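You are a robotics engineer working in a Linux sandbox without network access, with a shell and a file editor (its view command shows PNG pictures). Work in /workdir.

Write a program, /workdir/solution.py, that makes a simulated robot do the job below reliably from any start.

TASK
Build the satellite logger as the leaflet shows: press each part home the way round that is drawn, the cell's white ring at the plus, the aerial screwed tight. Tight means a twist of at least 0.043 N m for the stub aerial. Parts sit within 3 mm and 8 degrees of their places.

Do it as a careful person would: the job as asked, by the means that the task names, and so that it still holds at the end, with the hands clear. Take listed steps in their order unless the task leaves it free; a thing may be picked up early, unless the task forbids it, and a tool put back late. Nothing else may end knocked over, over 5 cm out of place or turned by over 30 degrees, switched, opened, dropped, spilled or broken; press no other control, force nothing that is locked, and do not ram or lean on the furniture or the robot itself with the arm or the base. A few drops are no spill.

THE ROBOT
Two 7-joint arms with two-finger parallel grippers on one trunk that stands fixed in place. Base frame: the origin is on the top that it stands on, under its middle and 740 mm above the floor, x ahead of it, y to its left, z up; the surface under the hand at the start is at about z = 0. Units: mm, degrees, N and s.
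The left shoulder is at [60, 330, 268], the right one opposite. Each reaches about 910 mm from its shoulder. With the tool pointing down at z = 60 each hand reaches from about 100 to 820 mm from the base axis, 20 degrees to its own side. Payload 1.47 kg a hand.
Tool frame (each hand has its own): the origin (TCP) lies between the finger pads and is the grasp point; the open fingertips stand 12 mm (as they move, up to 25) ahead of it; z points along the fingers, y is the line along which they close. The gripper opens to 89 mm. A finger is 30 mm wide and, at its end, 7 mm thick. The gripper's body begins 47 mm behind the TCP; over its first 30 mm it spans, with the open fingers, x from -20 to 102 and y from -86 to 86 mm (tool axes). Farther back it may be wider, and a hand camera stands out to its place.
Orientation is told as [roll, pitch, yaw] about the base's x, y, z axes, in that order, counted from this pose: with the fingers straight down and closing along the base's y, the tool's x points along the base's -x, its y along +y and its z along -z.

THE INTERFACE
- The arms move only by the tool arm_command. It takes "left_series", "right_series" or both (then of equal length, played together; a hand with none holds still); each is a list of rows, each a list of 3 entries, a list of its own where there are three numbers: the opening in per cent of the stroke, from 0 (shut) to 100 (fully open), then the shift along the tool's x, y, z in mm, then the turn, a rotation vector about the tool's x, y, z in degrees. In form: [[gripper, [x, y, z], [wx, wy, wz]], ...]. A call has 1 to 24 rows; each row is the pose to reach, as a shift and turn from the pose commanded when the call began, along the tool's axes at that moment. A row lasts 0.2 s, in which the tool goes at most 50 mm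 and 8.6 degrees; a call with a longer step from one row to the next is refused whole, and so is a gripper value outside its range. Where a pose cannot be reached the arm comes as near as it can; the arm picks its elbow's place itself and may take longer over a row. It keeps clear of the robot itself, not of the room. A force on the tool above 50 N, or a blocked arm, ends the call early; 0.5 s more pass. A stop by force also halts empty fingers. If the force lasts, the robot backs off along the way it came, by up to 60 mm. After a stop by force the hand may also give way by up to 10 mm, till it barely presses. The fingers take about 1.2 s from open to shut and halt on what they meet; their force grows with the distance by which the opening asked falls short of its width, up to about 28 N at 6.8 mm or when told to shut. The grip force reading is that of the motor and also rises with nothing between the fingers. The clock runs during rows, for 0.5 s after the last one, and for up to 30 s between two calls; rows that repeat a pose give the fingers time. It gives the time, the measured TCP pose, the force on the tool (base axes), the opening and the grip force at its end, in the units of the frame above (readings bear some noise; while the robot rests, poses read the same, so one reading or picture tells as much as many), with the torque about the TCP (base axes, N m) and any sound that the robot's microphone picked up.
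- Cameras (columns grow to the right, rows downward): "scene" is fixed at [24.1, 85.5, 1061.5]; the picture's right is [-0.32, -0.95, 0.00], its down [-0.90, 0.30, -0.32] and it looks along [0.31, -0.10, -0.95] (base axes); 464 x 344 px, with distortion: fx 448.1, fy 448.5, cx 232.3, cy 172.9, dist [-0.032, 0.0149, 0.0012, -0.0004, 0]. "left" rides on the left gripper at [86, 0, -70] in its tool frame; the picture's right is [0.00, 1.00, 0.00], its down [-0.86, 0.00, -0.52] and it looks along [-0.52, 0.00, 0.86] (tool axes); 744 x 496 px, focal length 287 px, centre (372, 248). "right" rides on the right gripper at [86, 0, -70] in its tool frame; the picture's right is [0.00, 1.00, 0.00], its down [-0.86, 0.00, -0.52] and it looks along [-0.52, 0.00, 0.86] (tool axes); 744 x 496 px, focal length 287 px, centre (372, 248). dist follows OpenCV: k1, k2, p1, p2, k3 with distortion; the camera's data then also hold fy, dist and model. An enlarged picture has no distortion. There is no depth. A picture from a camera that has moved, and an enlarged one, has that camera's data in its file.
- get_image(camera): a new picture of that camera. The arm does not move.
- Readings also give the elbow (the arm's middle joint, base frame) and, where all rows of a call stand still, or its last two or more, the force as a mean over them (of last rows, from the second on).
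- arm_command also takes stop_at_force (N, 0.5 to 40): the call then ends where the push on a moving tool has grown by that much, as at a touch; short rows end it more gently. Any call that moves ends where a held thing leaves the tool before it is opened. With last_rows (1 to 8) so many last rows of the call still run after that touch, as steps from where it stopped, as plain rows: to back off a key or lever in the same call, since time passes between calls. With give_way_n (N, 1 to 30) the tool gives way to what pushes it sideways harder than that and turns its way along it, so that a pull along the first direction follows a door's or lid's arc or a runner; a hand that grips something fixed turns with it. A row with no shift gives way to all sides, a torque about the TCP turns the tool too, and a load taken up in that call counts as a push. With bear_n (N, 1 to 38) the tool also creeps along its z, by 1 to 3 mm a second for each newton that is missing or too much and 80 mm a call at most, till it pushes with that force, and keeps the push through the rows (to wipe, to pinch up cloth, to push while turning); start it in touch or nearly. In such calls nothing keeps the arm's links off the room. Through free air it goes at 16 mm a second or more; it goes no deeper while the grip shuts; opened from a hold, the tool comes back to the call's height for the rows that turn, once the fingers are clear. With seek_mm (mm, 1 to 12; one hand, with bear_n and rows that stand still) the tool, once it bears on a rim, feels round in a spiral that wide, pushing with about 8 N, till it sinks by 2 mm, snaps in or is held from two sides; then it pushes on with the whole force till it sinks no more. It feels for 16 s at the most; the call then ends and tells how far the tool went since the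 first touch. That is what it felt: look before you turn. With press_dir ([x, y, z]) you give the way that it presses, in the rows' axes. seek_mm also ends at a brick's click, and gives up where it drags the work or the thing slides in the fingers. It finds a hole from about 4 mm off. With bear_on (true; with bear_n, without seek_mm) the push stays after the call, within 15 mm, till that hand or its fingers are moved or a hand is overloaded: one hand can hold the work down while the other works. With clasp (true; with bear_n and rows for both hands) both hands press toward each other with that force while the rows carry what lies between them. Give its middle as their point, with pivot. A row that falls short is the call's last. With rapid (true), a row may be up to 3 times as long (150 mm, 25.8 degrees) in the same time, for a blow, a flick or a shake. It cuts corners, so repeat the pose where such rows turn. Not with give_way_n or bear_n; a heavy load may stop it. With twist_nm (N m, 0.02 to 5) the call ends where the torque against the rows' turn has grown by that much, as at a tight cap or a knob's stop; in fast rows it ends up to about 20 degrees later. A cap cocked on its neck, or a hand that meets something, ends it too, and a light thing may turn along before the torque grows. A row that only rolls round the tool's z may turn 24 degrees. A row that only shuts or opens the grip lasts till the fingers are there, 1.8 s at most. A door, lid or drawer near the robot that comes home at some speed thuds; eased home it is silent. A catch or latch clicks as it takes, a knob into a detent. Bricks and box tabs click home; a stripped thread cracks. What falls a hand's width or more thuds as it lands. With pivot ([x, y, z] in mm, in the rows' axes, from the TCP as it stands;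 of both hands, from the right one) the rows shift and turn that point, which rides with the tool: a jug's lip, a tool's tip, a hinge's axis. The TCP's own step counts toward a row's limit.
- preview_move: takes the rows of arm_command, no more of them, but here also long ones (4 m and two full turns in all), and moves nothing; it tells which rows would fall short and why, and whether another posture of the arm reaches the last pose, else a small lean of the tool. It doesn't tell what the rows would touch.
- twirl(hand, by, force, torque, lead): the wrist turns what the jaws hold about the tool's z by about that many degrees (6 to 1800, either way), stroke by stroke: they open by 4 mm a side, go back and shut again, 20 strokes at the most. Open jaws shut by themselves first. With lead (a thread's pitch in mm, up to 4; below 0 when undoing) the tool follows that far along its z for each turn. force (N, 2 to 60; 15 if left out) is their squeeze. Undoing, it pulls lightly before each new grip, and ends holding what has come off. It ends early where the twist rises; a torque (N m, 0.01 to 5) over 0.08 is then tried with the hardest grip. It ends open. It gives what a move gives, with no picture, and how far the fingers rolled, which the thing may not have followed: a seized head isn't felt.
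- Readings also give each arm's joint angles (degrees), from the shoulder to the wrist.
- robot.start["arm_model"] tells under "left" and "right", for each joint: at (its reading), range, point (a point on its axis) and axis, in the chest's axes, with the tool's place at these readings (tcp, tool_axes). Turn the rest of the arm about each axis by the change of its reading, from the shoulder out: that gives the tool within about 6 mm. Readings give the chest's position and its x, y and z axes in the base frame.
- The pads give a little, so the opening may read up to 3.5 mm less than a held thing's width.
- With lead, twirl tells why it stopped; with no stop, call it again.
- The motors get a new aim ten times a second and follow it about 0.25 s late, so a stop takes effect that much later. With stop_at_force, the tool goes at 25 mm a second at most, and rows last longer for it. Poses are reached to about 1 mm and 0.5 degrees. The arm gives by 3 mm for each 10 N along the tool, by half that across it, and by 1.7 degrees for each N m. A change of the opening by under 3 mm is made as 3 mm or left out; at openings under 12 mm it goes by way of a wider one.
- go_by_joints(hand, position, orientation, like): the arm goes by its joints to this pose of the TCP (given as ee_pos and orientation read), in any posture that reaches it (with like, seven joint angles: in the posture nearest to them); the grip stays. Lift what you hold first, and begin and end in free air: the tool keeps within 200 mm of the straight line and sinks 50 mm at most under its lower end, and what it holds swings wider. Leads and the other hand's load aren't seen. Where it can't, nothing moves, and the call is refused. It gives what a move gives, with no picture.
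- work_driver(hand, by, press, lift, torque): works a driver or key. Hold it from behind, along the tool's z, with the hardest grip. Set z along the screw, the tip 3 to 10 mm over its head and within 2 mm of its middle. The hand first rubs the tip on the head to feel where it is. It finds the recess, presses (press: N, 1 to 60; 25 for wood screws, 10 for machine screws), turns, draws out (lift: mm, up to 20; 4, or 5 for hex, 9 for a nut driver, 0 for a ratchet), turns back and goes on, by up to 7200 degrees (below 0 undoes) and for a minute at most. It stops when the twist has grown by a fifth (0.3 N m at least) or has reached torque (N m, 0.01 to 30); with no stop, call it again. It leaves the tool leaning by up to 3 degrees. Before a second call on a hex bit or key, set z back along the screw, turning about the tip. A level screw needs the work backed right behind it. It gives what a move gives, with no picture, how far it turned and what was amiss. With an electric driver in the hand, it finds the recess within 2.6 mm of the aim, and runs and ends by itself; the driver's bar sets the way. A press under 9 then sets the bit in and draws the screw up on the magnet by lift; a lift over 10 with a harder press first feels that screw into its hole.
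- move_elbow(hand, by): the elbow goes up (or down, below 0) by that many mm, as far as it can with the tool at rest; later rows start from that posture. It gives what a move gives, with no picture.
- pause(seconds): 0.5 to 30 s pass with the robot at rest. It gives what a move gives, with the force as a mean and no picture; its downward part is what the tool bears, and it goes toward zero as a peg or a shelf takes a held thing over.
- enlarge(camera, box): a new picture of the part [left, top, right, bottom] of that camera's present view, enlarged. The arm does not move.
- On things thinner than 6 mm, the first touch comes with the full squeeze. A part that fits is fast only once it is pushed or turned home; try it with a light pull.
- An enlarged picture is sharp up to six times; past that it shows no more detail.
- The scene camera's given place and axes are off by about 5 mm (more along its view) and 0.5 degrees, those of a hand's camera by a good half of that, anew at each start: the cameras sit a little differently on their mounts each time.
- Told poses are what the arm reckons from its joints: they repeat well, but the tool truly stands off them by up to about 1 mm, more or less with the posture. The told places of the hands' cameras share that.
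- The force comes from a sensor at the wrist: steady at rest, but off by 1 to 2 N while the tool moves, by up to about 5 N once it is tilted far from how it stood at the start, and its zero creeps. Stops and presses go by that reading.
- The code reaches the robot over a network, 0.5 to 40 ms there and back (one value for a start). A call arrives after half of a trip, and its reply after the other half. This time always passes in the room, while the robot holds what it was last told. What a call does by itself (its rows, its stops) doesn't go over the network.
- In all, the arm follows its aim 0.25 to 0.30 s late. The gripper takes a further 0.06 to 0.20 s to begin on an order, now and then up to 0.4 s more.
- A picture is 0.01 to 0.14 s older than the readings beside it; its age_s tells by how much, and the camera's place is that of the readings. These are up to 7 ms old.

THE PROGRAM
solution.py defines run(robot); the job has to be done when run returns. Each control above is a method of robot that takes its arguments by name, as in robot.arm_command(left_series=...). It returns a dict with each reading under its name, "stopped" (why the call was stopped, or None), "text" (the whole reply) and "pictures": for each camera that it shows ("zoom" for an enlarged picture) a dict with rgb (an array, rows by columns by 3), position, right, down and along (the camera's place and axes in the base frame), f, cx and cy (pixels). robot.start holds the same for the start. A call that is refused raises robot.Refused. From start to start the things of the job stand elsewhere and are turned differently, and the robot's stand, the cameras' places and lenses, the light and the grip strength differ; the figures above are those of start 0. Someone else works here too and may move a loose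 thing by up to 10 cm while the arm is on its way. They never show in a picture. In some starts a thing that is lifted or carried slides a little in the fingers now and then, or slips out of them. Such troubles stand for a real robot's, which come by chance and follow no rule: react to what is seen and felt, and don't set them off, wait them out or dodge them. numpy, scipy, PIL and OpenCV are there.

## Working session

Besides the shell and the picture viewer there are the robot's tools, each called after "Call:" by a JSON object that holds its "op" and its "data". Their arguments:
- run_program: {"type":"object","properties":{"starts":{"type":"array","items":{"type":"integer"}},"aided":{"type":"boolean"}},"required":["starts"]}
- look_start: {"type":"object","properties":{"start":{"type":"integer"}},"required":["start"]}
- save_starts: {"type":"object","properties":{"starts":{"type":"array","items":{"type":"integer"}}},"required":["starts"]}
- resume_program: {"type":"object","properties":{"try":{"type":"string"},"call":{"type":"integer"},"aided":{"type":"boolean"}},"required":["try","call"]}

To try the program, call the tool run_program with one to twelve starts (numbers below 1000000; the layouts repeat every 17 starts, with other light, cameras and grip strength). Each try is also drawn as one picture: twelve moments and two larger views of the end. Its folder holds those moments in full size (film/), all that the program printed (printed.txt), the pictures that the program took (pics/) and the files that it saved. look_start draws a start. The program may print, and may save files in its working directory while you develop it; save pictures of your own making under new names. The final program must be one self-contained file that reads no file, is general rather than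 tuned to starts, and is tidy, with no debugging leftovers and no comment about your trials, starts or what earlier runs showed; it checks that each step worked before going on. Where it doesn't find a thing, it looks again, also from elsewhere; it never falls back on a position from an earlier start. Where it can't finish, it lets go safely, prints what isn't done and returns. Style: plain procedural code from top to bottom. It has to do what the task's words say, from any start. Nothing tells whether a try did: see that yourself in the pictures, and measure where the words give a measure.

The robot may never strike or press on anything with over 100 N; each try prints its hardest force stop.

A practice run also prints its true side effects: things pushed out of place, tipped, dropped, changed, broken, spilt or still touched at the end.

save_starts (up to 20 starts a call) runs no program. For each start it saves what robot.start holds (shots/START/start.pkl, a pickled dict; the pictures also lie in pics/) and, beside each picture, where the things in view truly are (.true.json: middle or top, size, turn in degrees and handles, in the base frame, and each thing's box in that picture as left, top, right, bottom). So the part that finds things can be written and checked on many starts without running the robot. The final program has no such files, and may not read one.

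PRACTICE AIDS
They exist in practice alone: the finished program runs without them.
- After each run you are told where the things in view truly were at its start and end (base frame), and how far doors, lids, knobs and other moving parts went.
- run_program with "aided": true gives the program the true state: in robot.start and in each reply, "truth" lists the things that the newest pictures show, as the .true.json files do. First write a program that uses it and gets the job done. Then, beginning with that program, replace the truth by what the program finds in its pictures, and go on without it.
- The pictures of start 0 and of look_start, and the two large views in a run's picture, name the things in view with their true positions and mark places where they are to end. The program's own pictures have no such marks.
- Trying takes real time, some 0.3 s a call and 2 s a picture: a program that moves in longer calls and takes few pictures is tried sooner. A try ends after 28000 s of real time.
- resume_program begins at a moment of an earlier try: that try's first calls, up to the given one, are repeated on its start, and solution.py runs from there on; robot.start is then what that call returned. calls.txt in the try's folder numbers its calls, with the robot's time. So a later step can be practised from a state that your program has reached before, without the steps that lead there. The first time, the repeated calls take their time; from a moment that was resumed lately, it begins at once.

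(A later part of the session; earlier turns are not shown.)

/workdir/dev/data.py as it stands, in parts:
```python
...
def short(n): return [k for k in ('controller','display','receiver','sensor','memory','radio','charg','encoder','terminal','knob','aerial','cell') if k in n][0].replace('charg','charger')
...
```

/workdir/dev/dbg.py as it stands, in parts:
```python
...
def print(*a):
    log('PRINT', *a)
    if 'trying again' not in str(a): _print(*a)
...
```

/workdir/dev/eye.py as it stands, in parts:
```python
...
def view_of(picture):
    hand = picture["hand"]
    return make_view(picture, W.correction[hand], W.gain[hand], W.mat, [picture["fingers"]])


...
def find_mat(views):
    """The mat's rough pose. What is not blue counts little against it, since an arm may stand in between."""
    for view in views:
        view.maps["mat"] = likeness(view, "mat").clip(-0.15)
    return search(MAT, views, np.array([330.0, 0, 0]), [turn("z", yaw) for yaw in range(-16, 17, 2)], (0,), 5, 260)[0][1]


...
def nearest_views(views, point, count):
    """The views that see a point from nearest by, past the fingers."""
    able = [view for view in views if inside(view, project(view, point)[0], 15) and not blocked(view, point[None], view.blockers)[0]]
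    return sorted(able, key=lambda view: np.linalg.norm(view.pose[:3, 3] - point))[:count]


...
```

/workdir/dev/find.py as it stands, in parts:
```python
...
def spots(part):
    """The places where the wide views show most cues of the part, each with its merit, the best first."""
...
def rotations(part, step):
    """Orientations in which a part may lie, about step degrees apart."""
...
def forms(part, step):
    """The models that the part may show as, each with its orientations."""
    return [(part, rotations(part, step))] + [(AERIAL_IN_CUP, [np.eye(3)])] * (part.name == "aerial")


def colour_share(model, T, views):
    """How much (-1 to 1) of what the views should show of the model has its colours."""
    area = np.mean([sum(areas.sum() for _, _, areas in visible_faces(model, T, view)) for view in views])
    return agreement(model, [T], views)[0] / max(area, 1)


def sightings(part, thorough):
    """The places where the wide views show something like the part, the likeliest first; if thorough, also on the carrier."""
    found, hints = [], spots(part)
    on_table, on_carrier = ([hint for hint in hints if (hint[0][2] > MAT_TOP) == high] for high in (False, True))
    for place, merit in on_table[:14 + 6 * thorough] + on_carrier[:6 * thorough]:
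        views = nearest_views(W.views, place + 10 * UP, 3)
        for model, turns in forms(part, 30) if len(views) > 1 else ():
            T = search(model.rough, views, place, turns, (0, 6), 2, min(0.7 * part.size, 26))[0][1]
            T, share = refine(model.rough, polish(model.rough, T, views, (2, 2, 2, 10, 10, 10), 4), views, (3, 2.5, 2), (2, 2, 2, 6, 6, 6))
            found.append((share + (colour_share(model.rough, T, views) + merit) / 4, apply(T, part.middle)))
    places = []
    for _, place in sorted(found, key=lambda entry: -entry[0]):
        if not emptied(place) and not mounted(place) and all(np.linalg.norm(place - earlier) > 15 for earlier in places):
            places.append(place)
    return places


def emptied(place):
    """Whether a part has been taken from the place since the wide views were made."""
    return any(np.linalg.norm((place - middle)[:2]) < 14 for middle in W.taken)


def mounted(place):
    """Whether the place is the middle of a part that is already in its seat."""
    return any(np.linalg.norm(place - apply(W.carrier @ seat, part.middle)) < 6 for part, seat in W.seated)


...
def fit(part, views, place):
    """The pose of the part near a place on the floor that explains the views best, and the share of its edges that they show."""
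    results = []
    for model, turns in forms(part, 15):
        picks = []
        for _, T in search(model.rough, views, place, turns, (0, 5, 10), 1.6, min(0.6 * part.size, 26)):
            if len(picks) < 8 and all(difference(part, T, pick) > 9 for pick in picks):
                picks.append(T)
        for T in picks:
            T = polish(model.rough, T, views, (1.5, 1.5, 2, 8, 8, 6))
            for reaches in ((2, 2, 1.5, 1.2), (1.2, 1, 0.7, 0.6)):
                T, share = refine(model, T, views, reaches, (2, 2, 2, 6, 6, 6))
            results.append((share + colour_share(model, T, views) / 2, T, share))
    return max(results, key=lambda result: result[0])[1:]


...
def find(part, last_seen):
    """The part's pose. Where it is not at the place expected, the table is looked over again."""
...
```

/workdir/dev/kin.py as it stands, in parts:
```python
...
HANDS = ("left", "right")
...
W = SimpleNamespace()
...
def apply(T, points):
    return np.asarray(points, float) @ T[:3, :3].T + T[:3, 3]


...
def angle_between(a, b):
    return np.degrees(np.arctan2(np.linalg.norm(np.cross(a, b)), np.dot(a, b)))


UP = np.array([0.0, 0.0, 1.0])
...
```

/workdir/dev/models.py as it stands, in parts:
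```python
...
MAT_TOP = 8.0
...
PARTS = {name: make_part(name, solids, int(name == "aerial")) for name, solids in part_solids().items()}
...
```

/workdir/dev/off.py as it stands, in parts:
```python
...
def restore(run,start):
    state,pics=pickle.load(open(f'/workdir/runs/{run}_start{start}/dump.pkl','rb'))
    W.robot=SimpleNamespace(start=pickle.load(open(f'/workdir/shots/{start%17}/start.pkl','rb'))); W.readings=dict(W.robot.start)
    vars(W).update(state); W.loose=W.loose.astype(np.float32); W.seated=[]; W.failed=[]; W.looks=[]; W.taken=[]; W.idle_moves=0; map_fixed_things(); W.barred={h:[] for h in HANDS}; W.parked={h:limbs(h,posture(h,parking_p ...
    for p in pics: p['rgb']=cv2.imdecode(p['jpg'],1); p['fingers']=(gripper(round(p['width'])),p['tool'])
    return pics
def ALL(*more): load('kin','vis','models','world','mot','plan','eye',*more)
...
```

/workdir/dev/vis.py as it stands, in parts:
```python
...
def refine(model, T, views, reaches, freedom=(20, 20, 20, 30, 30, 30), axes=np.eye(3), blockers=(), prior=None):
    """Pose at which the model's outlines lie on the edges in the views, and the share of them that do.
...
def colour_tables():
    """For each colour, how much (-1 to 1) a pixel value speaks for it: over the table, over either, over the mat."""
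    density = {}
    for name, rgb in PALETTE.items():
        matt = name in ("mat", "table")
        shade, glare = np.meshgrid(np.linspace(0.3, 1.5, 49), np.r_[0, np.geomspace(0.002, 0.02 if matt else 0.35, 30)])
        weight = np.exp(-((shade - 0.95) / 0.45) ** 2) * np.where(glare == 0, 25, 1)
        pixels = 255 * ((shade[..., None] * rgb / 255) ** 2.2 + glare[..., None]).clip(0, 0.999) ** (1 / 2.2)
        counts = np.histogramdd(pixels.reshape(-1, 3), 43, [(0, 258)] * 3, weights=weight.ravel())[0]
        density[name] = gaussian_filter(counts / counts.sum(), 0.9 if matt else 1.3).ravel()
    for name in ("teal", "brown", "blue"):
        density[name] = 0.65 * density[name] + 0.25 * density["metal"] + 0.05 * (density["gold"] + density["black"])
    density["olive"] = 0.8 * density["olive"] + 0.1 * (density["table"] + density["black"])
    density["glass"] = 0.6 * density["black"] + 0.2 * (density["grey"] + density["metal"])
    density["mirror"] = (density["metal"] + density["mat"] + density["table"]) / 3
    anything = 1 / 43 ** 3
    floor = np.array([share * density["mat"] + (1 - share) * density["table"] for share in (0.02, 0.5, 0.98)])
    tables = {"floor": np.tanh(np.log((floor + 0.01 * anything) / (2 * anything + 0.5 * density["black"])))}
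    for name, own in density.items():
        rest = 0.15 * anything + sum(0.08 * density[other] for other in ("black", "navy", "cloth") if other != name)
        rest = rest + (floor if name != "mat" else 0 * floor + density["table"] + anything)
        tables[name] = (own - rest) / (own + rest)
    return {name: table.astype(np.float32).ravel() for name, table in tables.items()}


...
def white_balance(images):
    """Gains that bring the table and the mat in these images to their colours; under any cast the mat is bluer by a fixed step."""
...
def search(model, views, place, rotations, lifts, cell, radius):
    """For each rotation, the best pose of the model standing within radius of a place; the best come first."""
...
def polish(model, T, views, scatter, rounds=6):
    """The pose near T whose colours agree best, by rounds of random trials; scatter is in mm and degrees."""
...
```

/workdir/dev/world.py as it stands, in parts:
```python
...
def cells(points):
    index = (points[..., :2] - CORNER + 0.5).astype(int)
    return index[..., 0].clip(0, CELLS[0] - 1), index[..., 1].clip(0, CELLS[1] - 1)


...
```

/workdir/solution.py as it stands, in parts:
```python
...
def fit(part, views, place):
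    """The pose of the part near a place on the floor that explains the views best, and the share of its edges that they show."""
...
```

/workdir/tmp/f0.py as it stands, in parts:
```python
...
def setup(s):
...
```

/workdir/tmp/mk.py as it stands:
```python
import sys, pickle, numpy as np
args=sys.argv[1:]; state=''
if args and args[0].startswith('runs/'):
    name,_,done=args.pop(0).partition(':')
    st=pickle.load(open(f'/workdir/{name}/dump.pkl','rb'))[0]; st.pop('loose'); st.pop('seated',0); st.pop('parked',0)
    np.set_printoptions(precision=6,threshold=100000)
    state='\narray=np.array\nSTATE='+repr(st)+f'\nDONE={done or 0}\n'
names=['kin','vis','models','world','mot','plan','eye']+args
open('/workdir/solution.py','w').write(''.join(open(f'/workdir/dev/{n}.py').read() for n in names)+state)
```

View /workdir/tmp/o.png

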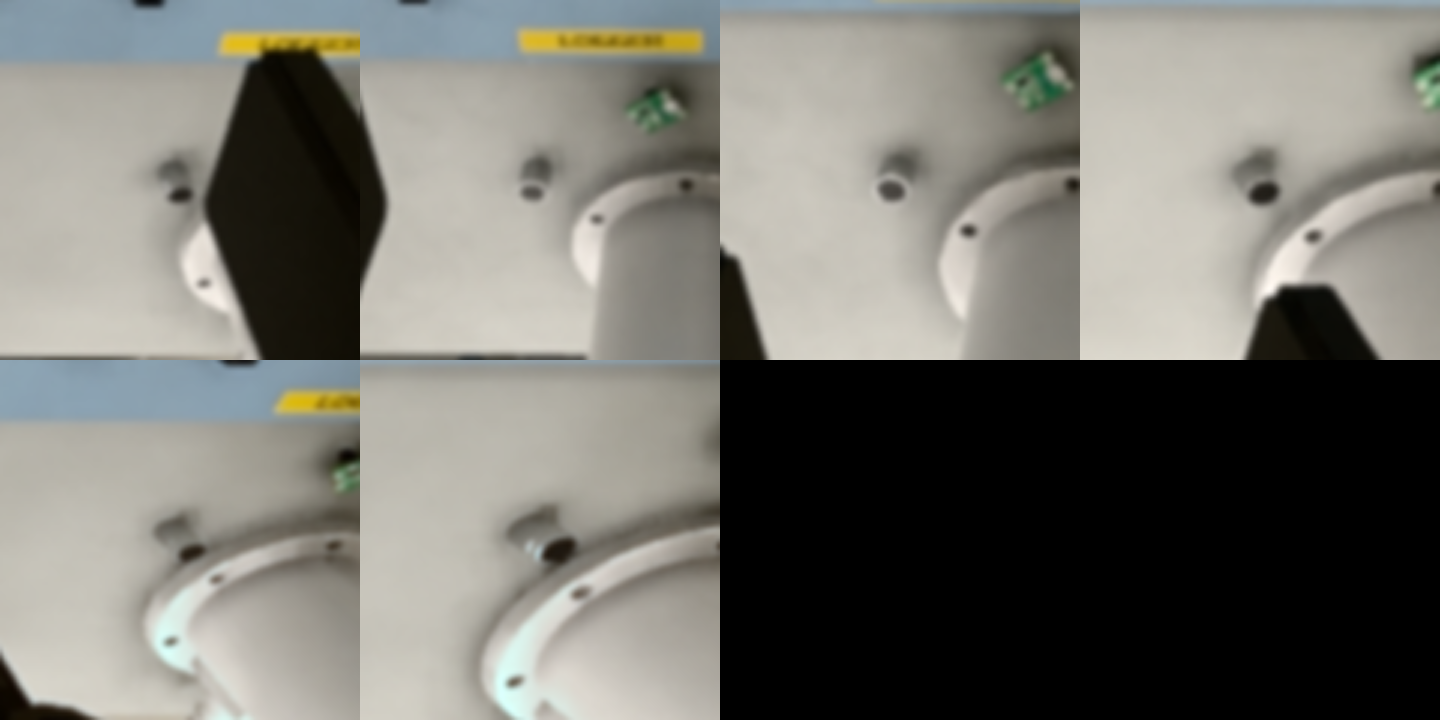

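```bash
cd /workdir && cat > tmp/a4.py <<'E'
exec(open('dev/off.py').read()); ALL('find')
for run,s,true in (('026',19,None),('031',17,None),('031',18,None),('031',20,None)):
    pics=restore(run,s)
    W.gain={h:white_balance([p['rgb'] for p in pics[:8] if p['hand']==h]) for h in HANDS}
    W.views=[view_of(p) for p in pics[:8]]
    part=PARTS['knob']; model=part
    sp=[h for h in spots(part) if h[0][2]<10]; print(s,[(np.round(p).tolist(),round(float(m),2)) for p,m in sp[:3]])
    place=sp[0][0]; views=nearest_views(W.views, place + 10 * UP, 3)
    r=search(model.rough, views, place, rotations(part,30), (0, 6), 2, min(0.7 * part.size, 26))
    for sc,T in r[:3]+[x for x in r if x[1][2,2]>0.99]:
        T1=polish(model.rough, T, views, (2, 2, 2, 10, 10, 10), 4)
        T2, share = refine(model.rough, T1, views, (3, 2.5, 2), (2, 2, 2, 6, 6, 6))
        print('  ',round(sc),apply(T,part.middle),round(angle_between(T[:3,2],UP)),apply(T1,part.middle),apply(T2,part.middle),round(angle_between(T2[:3,2],UP)),round(share,2),round(colour_share(model.rough,T2,views),2))
E
python3 tmp/a4.py
```

```text
19 [([115.0, -250.0, 0.0], 1.57), ([378.0, 302.0, 8.0], 0.53), ([394.0, -215.0, 8.0], 0.5)]
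   -84 [ 109.38 -240.94   17.07] 135 [ 105.73 -235.45   15.52] [ 107.61 -237.2    16.23] 153 0.16 -0.31
   -87 [ 107.68 -258.29   13.75] 90 [ 108.44 -258.64   16.26] [ 107.99 -258.94   17.65] 102 0.21 -0.31
   -90 [ 109.13 -240.     11.07] 135 [ 105.67 -234.21   11.  ] [ 108.53 -235.38   10.25] 136 0.13 -0.31
   -123 [ 115.   -250.      7.99] 0 [ 111.94 -250.      4.47] [ 114.1  -250.59    7.13] 43 0.42 -0.4
17 [([278.0, -327.0, 8.0], 1.66), ([270.0, 296.0, 8.0], 0.88), ([151.0, -4.0, 0.0], 0.57)]
   58 [ 276.   -323.     21.99] 0 [ 276.37 -324.53   24.31] [ 277.85 -324.93   26.61] 20 0.4 0.21
   50 [ 277.06 -326.62   25.13] 45 [ 276.91 -325.83   25.83] [ 278.3  -324.58   26.96] 30 0.44 0.18
   45 [ 278.   -326.87   25.13] 45 [ 278.22 -325.59   27.64] [ 278.78 -324.83   28.36] 36 0.44 0.17
   58 [ 276.   -323.     21.99] 0 [ 276.37 -324.53   24.31] [ 277.85 -324.93   26.61] 20 0.4 0.21
18 [([387.0, -286.0, 8.0], 1.44), ([378.0, 290.0, 8.0], 0.76), ([335.0, 378.0, 8.0], 0.54)]
   67 [ 387.   -286.     15.99] 0 [ 387.17 -285.69   16.3 ] [ 387.45 -285.66   16.08] 6 0.64 0.31
   41 [ 383.38 -288.94   19.13] 45 [ 383.71 -288.29   17.56] [ 384.59 -288.16   15.82] 35 0.51 0.19
   41 [ 387.   -289.87   19.13] 45 [ 386.99 -289.84   17.1 ] [ 387.28 -289.37   14.72] 30 0.57 0.23
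   67 [ 387.   -286.     15.99] 0 [ 387.17 -285.69   16.3 ] [ 387.45 -285.66   16.08] 6 0.64 0.31
20 [([324.0, -352.0, 8.0], 1.71), ([205.0, 235.0, 8.0], 0.83), ([333.0, 299.0, 8.0], 0.79)]
   57 [ 324.   -350.     21.99] 0 [ 324.08 -350.61   18.08] [ 324.07 -350.89   17.81] 2 0.58 0.22
   47 [ 324.   -355.87   19.13] 45 [ 324.03 -354.66   19.08] [ 324.15 -354.85   18.78] 37 0.45 0.22
   46 [ 321.06 -355.62   19.13] 45 [ 322.17 -354.57   19.55] [ 322.7  -353.99   20.4 ] 41 0.5 0.18
   57 [ 324.   -350.     21.99] 0 [ 324.08 -350.61   18.08] [ 324.07 -350.89   17.81] 2 0.58 0.22
```

```bash
cd /workdir && cat tmp/f6.py tmp/f0.py dev/data.py
```

```text
exec(open('tmp/f0.py').read())
order=list(PARTS); rows=[]
for s in STARTS[int(sys.argv[1])::2]:
    setup(s); t0=time.time(); out=[]
    for t,ps in DATA[s]['close']:
        n=short(t['name']); V=[mv(s,p) for p in ps]; c=np.array(t['centre']); c[:2]+=[2,-2]; c[2]=W.floor[cells(c)]
        part=PARTS[n]; T,sh=fit(part,V,c); mid=apply(T,(part.hull.min(0)+part.hull.max(0))/2)
        yaw=np.degrees(np.arctan2(T[1,0],T[0,0])); tilt=angle_between(T[:3,2],UP)
        bad=np.linalg.norm(mid-t['centre'])>3.5 or (not part.round and (abs(tilt-t['tilt'])>8 or abs((yaw-t['yaw']+180)%360-180)>10))
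        line='%s %.2f/%.2f%s'%(n[:4],sh,colour_share(part,T,V),' BAD(%.0f,%.0f/%d,%.0f)'%(np.linalg.norm(mid-t['centre']),tilt,t['tilt'],(yaw-t['yaw']+180)%360-180) if bad else '')
        alike={'charger':['terminal','controller'],'controller':['terminal'],'encoder':['sensor'],'memory':['cell','display'],'aerial':['knob','sensor','display'],'knob':['receiver']}.get(n,[])
        for m in alike if len(sys.argv)>2 else ():
            T,sh=fit(PARTS[m],V,c); line+=' [%s %.2f/%.2f]'%(m[:4],sh,colour_share(PARTS[m],T,V))
        out.append(line)
    print(s,', '.join(out),'%.0fs'%(time.time()-t0),flush=True)
exec(open('dev/off.py').read()); ALL('data','find')
def setup(s):
    D=DATA[s]; W.robot=SimpleNamespace(start=pickle.load(open(f'shots/{s}/start.pkl','rb'))); W.readings=dict(W.robot.start)
    tc=[x for x in D['things'] if 'carrier' in x['name']][0]; W.carrier=frame(np.r_[tc['centre'][:2],31.5],turn('z',tc['yaw']))
    W.mat=MATS[s]; W.leaflet=W.mat@frame([170,0,0]); W.seated=[]; W.loose=np.zeros(CELLS,np.float32); W.failed=[]; W.active='left'
    W.views=V=[mv(s,p) for p in D['survey']]
    for v in V: v.blockers=[(gripper(89),v.told@np.linalg.inv(CAMERA))]
    map_fixed_things(); W.leaflet=find_leaflet(V); map_fixed_things()
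    map_loose_things(V,window(W.mat[:3,3],620),np.r_[4:40:4,40:170:10])
    return [(short(t['name']),np.array(t['centre'])) for t,_ in D['close']]
HE=pickle.load(open('/workdir/tmp/handeye.pkl','rb'))
STARTS=(0,1,2,4,7,10,14,16)
DATA={s:pickle.load(open(f'/workdir/runs/010_start{s}/data.pkl','rb')) for s in STARTS}
def short(n): return [k for k in ('controller','display','receiver','sensor','memory','radio','charg','encoder','terminal','knob','aerial','cell') if k in n][0].replace('charg','charger')
GAIN={(s,h):white_balance([p['rgb'] for p in DATA[s]['survey'] if p['hand']==h]) for s in STARTS for h in HANDS}
MATS={s:frame([t for t in DATA[s]['things'] if 'work board' in t['name']][0]['centre'][:2]+[0]) for s in STARTS}
def mv(s,p): return make_view(p,HE[s,p['hand']],GAIN[s,p['hand']],MATS[s])
```

```bash
cd /workdir && cat > tmp/f7.py <<'E'
exec(open('tmp/f0.py').read())
W.taken=[]
for s in STARTS[int(sys.argv[1])::2]:
    setup(s); t0=time.time(); out=[]
    for t,ps in DATA[s]['close']:
        n=short(t['name'])
        if n not in ('knob','receiver'): continue
        V=[mv(s,p) for p in ps]; c=np.array(t['centre']); c[:2]+=[2,-2]; c[2]=W.floor[cells(c)]
        part=PARTS[n]; T,sh=fit(part,V,c); mid=apply(T,(part.hull.min(0)+part.hull.max(0))/2)
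        tilt=angle_between(T[:3,2],UP)
        r=sightings(part,False); rank=[i for i,p in enumerate(r) if np.linalg.norm((p-t['centre'])[:2])<8]
        line='%s z%.0f %.2f/%.2f err %.1f tilt %.0f/%d rank %s'%(n[:4],c[2],sh,colour_share(part,T,V),np.linalg.norm(mid-t['centre']),tilt,t['tilt'],rank)
        if n=='receiver':
            T,sh=fit(PARTS['knob'],V,c); line+=' [knob %.2f/%.2f]'%(sh,colour_share(PARTS['knob'],T,V))
        out.append(line)
    print(s,', '.join(out),'%.0fs'%(time.time()-t0),flush=True)
E
export OMP_NUM_THREADS=1 OPENBLAS_NUM_THREADS=1; (python3 tmp/f7.py 0 > tmp/o0.txt & python3 tmp/f7.py 1 > tmp/o1.txt; wait); cat tmp/o0.txt tmp/o1.txt
python3 - <<'E'
s=open('dev/vis.py').read()
s=s.replace('''    density["mirror"] = (density["metal"] + density["mat"] + density["table"]) / 3
''','')
s=s.replace('''    tables = {"floor"''','''    density["mirror"] = floor + 0.3 * density["metal"]
    tables = {"floor"''')
open('dev/vis.py','w').write(s)
E
echo ---; (python3 tmp/f7.py 0 > tmp/o0.txt & python3 tmp/f7.py 1 > tmp/o1.txt; wait); cat tmp/o0.txt tmp/o1.txt; python3 tmp/a4.py
```

```text
0 knob z8 0.82/0.63 err 0.6 tilt 0/0 rank [1] 3s
2  0s
7 rece z8 0.65/0.87 err 1.3 tilt 30/30 rank [0] [knob 0.47/0.73], knob z0 0.77/0.09 err 1.0 tilt 1/0 rank [4] 12s
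14 rece z0 0.67/0.18 err 1.9 tilt 1/0 rank [] [knob 0.49/-0.22], knob z8 0.75/0.55 err 0.8 tilt 1/0 rank [1] 11s
1 rece z0 0.78/0.19 err 1.8 tilt 2/0 rank [0] [knob 0.58/-0.17], knob z8 0.77/0.60 err 0.9 tilt 2/0 rank [0] 12s
4 rece z8 0.70/0.72 err 0.8 tilt 2/0 rank [0] [knob 0.43/0.59], knob z8 0.75/0.53 err 1.9 tilt 2/0 rank [2] 11s
10 rece z0 0.73/0.27 err 1.2 tilt 2/0 rank [] [knob 0.61/-0.15] 9s
16 rece z8 0.72/0.92 err 1.4 tilt 2/0 rank [0] [knob 0.66/0.80] 9s
---
0 knob z8 0.80/0.70 err 0.6 tilt 1/0 rank [1] 3s
2  0s
7 rece z8 0.65/0.85 err 1.3 tilt 30/30 rank [0] [knob 0.54/0.61], knob z0 0.68/0.17 err 1.5 tilt 5/0 rank [] 12s
14 rece z0 0.67/0.19 err 1.9 tilt 1/0 rank [] [knob 0.52/0.11], knob z8 0.78/0.60 err 0.9 tilt 2/0 rank [0] 12s
1 rece z0 0.77/0.20 err 1.9 tilt 2/0 rank [0] [knob 0.61/0.11], knob z8 0.79/0.65 err 0.9 tilt 2/0 rank [0] 13s
4 rece z8 0.70/0.72 err 0.8 tilt 2/0 rank [0] [knob 0.55/0.45], knob z8 0.66/0.54 err 1.2 tilt 7/0 rank [2] 12s
10 rece z0 0.73/0.28 err 1.1 tilt 2/0 rank [0] [knob 0.51/0.13] 9s
16 rece z8 0.72/0.91 err 1.4 tilt 2/0 rank [0] [knob 0.66/0.68] 9s
19 [([115.0, -250.0, 0.0], 1.57), ([379.0, 303.0, 8.0], 0.45), ([393.0, -215.0, 8.0], 0.43)]
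   22 [ 113.29 -238.68   13.75] 90 [ 107.8  -218.78   14.65] [ 107.79 -218.36   14.55] 92 0.01 0.09
   20 [ 121.64 -240.      7.75] 90 [ 119.4  -223.89    2.71] [ 120.22 -223.17    1.83] 95 0.03 0.08
   20 [ 117.   -238.13   11.07] 135 [ 112.77 -219.17    7.59] [ 112.74 -219.81    7.21] 160 0.02 0.08
   -34 [ 115.   -250.      7.99] 0 [ 110.24 -248.73    2.05] [ 110.53 -248.75    3.18] 58 0.34 0.0
17 [([278.0, -327.0, 8.0], 1.55), ([270.0, 296.0, 8.0], 0.87), ([151.0, -4.0, 0.0], 0.57)]
   95 [ 275.06 -330.62   19.13] 45 [ 274.96 -330.31   18.49] [ 275.   -329.99   18.31] 45 0.4 0.34
   90 [ 272.38 -329.94   19.13] 45 [ 273.37 -329.49   18.54] [ 273.62 -329.56   18.4 ] 49 0.37 0.32
   90 [ 278.   -330.87   19.13] 45 [ 277.53 -330.81   18.9 ] [ 277.45 -330.61   17.84] 40 0.41 0.33
   88 [ 278.   -327.     15.99] 0 [ 277.67 -327.07   15.79] [ 277.25 -326.4    15.8 ] 6 0.6 0.32
18 [([388.0, -286.0, 8.0], 1.35), ([378.0, 290.0, 8.0], 0.68), ([334.0, 378.0, 8.0], 0.49)]
   104 [ 388.   -286.     15.99] 0 [ 387.37 -285.64   15.33] [ 387.41 -285.73   15.84] 7 0.64 0.44
   89 [ 382.38 -288.94   19.13] 45 [ 382.32 -288.14   17.01] [ 383.35 -287.02   16.36] 43 0.44 0.26
   87 [ 388.   -291.87   19.13] 45 [ 387.44 -290.59   17.54] [ 387.39 -289.89   16.01] 36 0.47 0.34
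   104 [ 388.   -286.     15.99] 0 [ 387.37 -285.64   15.33] [ 387.41 -285.73   15.84] 7 0.64 0.44
20 [([324.0, -352.0, 8.0], 1.65), ([205.0, 235.0, 8.0], 0.82), ([341.0, 212.0, 8.0], 0.71)]
   97 [ 321.06 -355.62   19.13] 45 [ 321.29 -355.2    18.65] [ 322.03 -354.99   19.15] 43 0.45 0.33
   94 [ 324.   -350.     15.99] 0 [ 323.87 -350.85   16.88] [ 324.05 -350.98   17.3 ] 2 0.57 0.34
   89 [ 324.   -355.87   19.13] 45 [ 323.92 -355.38   18.5 ] [ 324.05 -355.45   18.25] 38 0.48 0.35
   94 [ 324.   -350.     15.99] 0 [ 323.87 -350.85   16.88] [ 324.05 -350.98   17.3 ] 2 0.57 0.34
```

```bash
cd /workdir && python3 - <<'E'
s=open('dev/vis.py').read()
s=s.replace('''    density["mirror"] = floor + 0.3 * density["metal"]
''','')
s=s.replace('''    anything = 1 / 43 ** 3
''','''    density["mirror"] = (density["metal"] + density["mat"] + density["table"]) / 3
    anything = 1 / 43 ** 3
''')
open('dev/vis.py','w').write(s)
E
cat > tmp/f8.py <<'E'
exec(open('tmp/f0.py').read())
only=sys.argv[2:]
for s in STARTS[int(sys.argv[1])::2]:
    setup(s); t0=time.time(); out=[]; W.taken=[]
    things=[(short(t['name']),np.array(t.get('centre'))) for t in DATA[s]['things'] if any(k in t['name'] for k in ('controller','display','receiver','sensor','memory','radio','charg','encoder','terminal','knob','aerial','cell'))]
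    for n in PARTS:
        cs=[c for m,c in things if m==n]
        if not only or n in only:
            sp=[h for h in spots(PARTS[n]) if h[0][2]<10]; r=sightings(PARTS[n],False)
            for c in cs:
                a=[i for i,(p,m) in enumerate(sp) if np.linalg.norm((p-c)[:2])<0.5*PARTS[n].size+3][:1]; b=[(i,round(np.linalg.norm((p-c)[:2]))) for i,p in enumerate(r) if np.linalg.norm((p-c)[:2])<20][:1]
                out.append('%s%s %s%s'%(n[:4],'T'*int(W.floor[cells(c)]<1),a,b))
        W.taken+=cs
    print(s,', '.join(out),'%.0fs'%(time.time()-t0),flush=True)
E
export OMP_NUM_THREADS=1 OPENBLAS_NUM_THREADS=1; (python3 tmp/f8.py 0 > tmp/o0.txt & python3 tmp/f8.py 1 > tmp/o1.txt; wait); cat tmp/o0.txt tmp/o1.txt
```

```text
0 term [0][(0, 2)], term [1][(1, 2)], term [0][(0, 2)], term [1][(1, 2)], term [0][(0, 2)], term [1][(1, 2)], cell [1][(0, 0)], cell [1][(0, 0)], cell [1][(0, 0)], rece [3][(0, 1)], rece [3][(0, 1)], rece [3][(0, 1)], contT [1][(0, 1)], contT [1][(0, 1)], contT [1][(0, 1)], radi [0][(0, 1)], radi [0][(0, 1)], radi [0][(0, 1)], sens [0][(0, 1)], sens [0][(0, 1)], sens [0][(0, 1)], disp [0][(0, 0)], disp [0][(0, 0)], disp [0][(0, 0)], memoT [2][(0, 0)], memoT [2][(0, 0)], memoT [2][(0, 0)], char [1][(0, 1)], char [1][(0, 1)], char [1][(0, 1)], enco [][(0, 11)], enco [][(0, 11)], enco [][(0, 11)], knob [0][(0, 1)], knob [0][(0, 1)], knob [0][(0, 1)], aeri [0][(0, 1)], aeri [0][(0, 1)], aeri [0][(0, 1)] 86s
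2 term [0][(1, 2)], term [1][(0, 1)], term [0][(1, 2)], term [1][(0, 1)], term [0][(1, 2)], term [1][(0, 1)], cell [1][(0, 1)], cell [1][(0, 1)], cell [1][(0, 1)], receT [3][(0, 3)], receT [3][(0, 3)], receT [3][(0, 3)], contT [0][(0, 1)], contT [0][(0, 1)], contT [0][(0, 1)], radi [0][(0, 1)], radi [0][(0, 1)], radi [0][(0, 1)], sens [0][(0, 2)], sens [0][(0, 2)], sens [0][(0, 2)], disp [2][(0, 2)], disp [2][(0, 2)], disp [2][(0, 2)], memo [1][(0, 3)], memo [1][(0, 3)], memo [1][(0, 3)], charT [2][(0, 0)], charT [2][(0, 0)], charT [2][(0, 0)], encoT [1][(0, 4)], encoT [1][(0, 4)], encoT [1][(0, 4)], knobT [0][(1, 8)], knobT [0][(1, 8)], knobT [0][(1, 8)], aeri [0][(0, 0)], aeri [0][(0, 0)], aeri [0][(0, 0)] 82s
7 term [1][(1, 1)], termT [0][(0, 2)], term [1][(1, 1)], termT [0][(0, 2)], term [1][(1, 1)], termT [0][(0, 2)], cell [0][(0, 1)], cell [0][(0, 1)], cell [0][(0, 1)], rece [2][(0, 2)], rece [2][(0, 2)], rece [2][(0, 2)], contT [0][(0, 2)], contT [0][(0, 2)], contT [0][(0, 2)], radi [0][(0, 3)], radi [0][(0, 3)], radi [0][(0, 3)], sens [0][(0, 2)], sens [0][(0, 2)], sens [0][(0, 2)], disp [2][(0, 2)], disp [2][(0, 2)], disp [2][(0, 2)], memo [1][(0, 1)], memo [1][(0, 1)], memo [1][(0, 1)], char [1][(0, 2)], char [1][(0, 2)], char [1][(0, 2)], enco [1][(0, 3)], enco [1][(0, 3)], enco [1][(0, 3)], knobT [0][(1, 5)], knobT [0][(1, 5)], knobT [0][(1, 5)], aeri [1][(0, 1)], aeri [1][(0, 1)], aeri [1][(0, 1)] 78s
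14 termT [2][(1, 1)], term [0][(0, 2)], termT [2][(1, 1)], term [0][(0, 2)], termT [2][(1, 1)], term [0][(0, 2)], cell [1][(0, 0)], cell [1][(0, 0)], cell [1][(0, 0)], receT [5][(0, 9)], receT [5][(0, 9)], receT [5][(0, 9)], contT [0][(0, 2)], contT [0][(0, 2)], contT [0][(0, 2)], radiT [0][(0, 3)], radiT [0][(0, 3)], radiT [0][(0, 3)], sens [1][(0, 1)], sens [1][(0, 1)], sens [1][(0, 1)], disp [1][(0, 1)], disp [1][(0, 1)], disp [1][(0, 1)], memo [2][(0, 2)], memo [2][(0, 2)], memo [2][(0, 2)], char [0][(0, 1)], enco [1][(0, 2)], knob [0][(0, 6)], aeri [1][(0, 1)], aeri [1][(0, 1)], aeri [1][(0, 1)] 78s
1 term [1][(0, 2)], term [0][(1, 0)], term [1][(0, 2)], term [0][(1, 0)], term [1][(0, 2)], term [0][(1, 0)], cell [0][(0, 0)], cell [0][(0, 0)], cell [0][(0, 0)], receT [5][(0, 1)], receT [5][(0, 1)], receT [5][(0, 1)], cont [0][(0, 0)], cont [0][(0, 0)], cont [0][(0, 0)], radi [0][(0, 1)], radi [0][(0, 1)], radi [0][(0, 1)], sens [0][(0, 0)], sens [0][(0, 0)], sens [0][(0, 0)], disp [1][(0, 1)], disp [1][(0, 1)], disp [1][(0, 1)], memo [2][(0, 1)], memo [2][(0, 1)], memo [2][(0, 1)], charT [1][(0, 0)], charT [1][(0, 0)], charT [1][(0, 0)], enco [2][(0, 2)], enco [2][(0, 2)], enco [2][(0, 2)], knob [0][(0, 1)], knob [0][(0, 1)], knob [0][(0, 1)], aeri [0][(0, 1)], aeri [0][(0, 1)], aeri [0][(0, 1)] 85s
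4 term [1][(0, 1)], term [0][(1, 2)], term [1][(0, 1)], term [0][(1, 2)], term [1][(0, 1)], term [0][(1, 2)], cell [2][(0, 2)], cell [2][(0, 2)], cell [2][(0, 2)], rece [2][(0, 1)], rece [2][(0, 1)], rece [2][(0, 1)], contT [0][(0, 4)], contT [0][(0, 4)], contT [0][(0, 4)], radi [0][(0, 2)], radi [0][(0, 2)], radi [0][(0, 2)], sens [0][(0, 1)], sens [0][(0, 1)], sens [0][(0, 1)], disp [1][(0, 1)], disp [1][(0, 1)], disp [1][(0, 1)], memo [1][(0, 1)], memo [1][(0, 1)], memo [1][(0, 1)], charT [1][(0, 1)], charT [1][(0, 1)], charT [1][(0, 1)], encoT [2][(0, 2)], encoT [2][(0, 2)], encoT [2][(0, 2)], knob [0][(0, 6)], knob [0][(0, 6)], knob [0][(0, 6)], aeri [0][(0, 2)], aeri [0][(0, 2)], aeri [0][(0, 2)] 81s
10 termT [0][(1, 3)], term [1][(0, 1)], termT [0][(1, 3)], term [1][(0, 1)], termT [0][(1, 3)], term [1][(0, 1)], cell [0][(0, 0)], cell [0][(0, 0)], cell [0][(0, 0)], receT [5][(0, 8)], receT [5][(0, 8)], receT [5][(0, 8)], contT [1][(0, 0)], contT [1][(0, 0)], contT [1][(0, 0)], radi [0][(0, 2)], radi [0][(0, 2)], radi [0][(0, 2)], sens [0][(0, 1)], sens [0][(0, 1)], sens [0][(0, 1)], disp [0][(0, 1)], disp [0][(0, 1)], disp [0][(0, 1)], memoT [2][(0, 2)], memoT [2][(0, 2)], memoT [2][(0, 2)], char [5][(2, 3)], char [5][(2, 3)], char [5][(2, 3)], encoT [2][(0, 1)], encoT [2][(0, 1)], encoT [2][(0, 1)], knobT [0][(0, 14)], knobT [0][(0, 14)], knobT [0][(0, 14)], aeri [2][(0, 0)], aeri [2][(0, 0)], aeri [2][(0, 0)] 79s
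16 term [0][(0, 3)], termT [1][(1, 2)], term [0][(0, 3)], term [0][(0, 3)], cell [1][(0, 2)], cell [1][(0, 2)], cell [1][(0, 2)], rece [0][(0, 2)], rece [0][(0, 2)], rece [0][(0, 2)], contT [0][(0, 1)], contT [0][(0, 1)], contT [0][(0, 1)], radi [0][(0, 2)], radi [0][(0, 2)], radi [0][(0, 2)], sens [0][(0, 1)], sens [0][(0, 1)], sens [0][(0, 1)], disp [0][(0, 1)], disp [0][(0, 1)], disp [0][(0, 1)], memoT [0][(0, 2)], memoT [0][(0, 2)], char [1][(0, 2)], char [1][(0, 2)], char [1][(0, 2)], enco [2][(0, 3)], enco [2][(0, 3)], enco [2][(0, 3)], knob [0][(7, 8)], knob [0][(7, 8)], knob [0][(7, 8)], aeri [2][(0, 1)], aeri [2][(0, 1)], aeri [2][(0, 1)] 78s
```

```bash
cd /workdir && python3 - <<'E'
s=open('dev/find.py').read()
old=s[s.index('def sightings('):s.index('def emptied(')]
new='''def rough_fits(part, place, merit):
    """How well the part fits into the wide views near a place, and where; the knob is too small and plain for that."""
    views = nearest_views(W.views, place + 10 * UP, 3)
    if part.name == "knob":
        yield merit, place + part.middle
    for model, turns in forms(part, 30) if len(views) > 1 and part.name != "knob" else ():
        T = search(model.rough, views, place, turns, (0, 6), 2, min(0.7 * part.size, 26))[0][1]
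        T, share = refine(model.rough, polish(model.rough, T, views, (2, 2, 2, 10, 10, 10), 4), views, (3, 2.5, 2), (2, 2, 2, 6, 6, 6))
        yield share + (colour_share(model.rough, T, views) + merit) / 4, apply(T, part.middle)


def sightings(part, thorough):
    """The places where the wide views show something like the part, the likeliest first; if thorough, also on the carrier."""
    hints, places = spots(part), []
    on_table, on_carrier = ([hint for hint in hints if (hint[0][2] > MAT_TOP) == high] for high in (False, True))
    found = [entry for hint in on_table[:14 + 6 * thorough] + on_carrier[:6 * thorough] for entry in rough_fits(part, *hint)]
    for _, place in sorted(found, key=lambda entry: -entry[0]):
        if not emptied(place) and not mounted(place) and all(np.linalg.norm(place - earlier) > 15 for earlier in places):
            places.append(place)
    return places


'''
s=s.replace(old,new).replace("min(0.6 * part.size, 26)","np.clip(0.6 * part.size, 12, 26)")
open('dev/find.py','w').write(s)
E
python3 tmp/mk.py find dbg job && python3 -c "import solution" && rm -f log.txt
```

```text
(no output)
```

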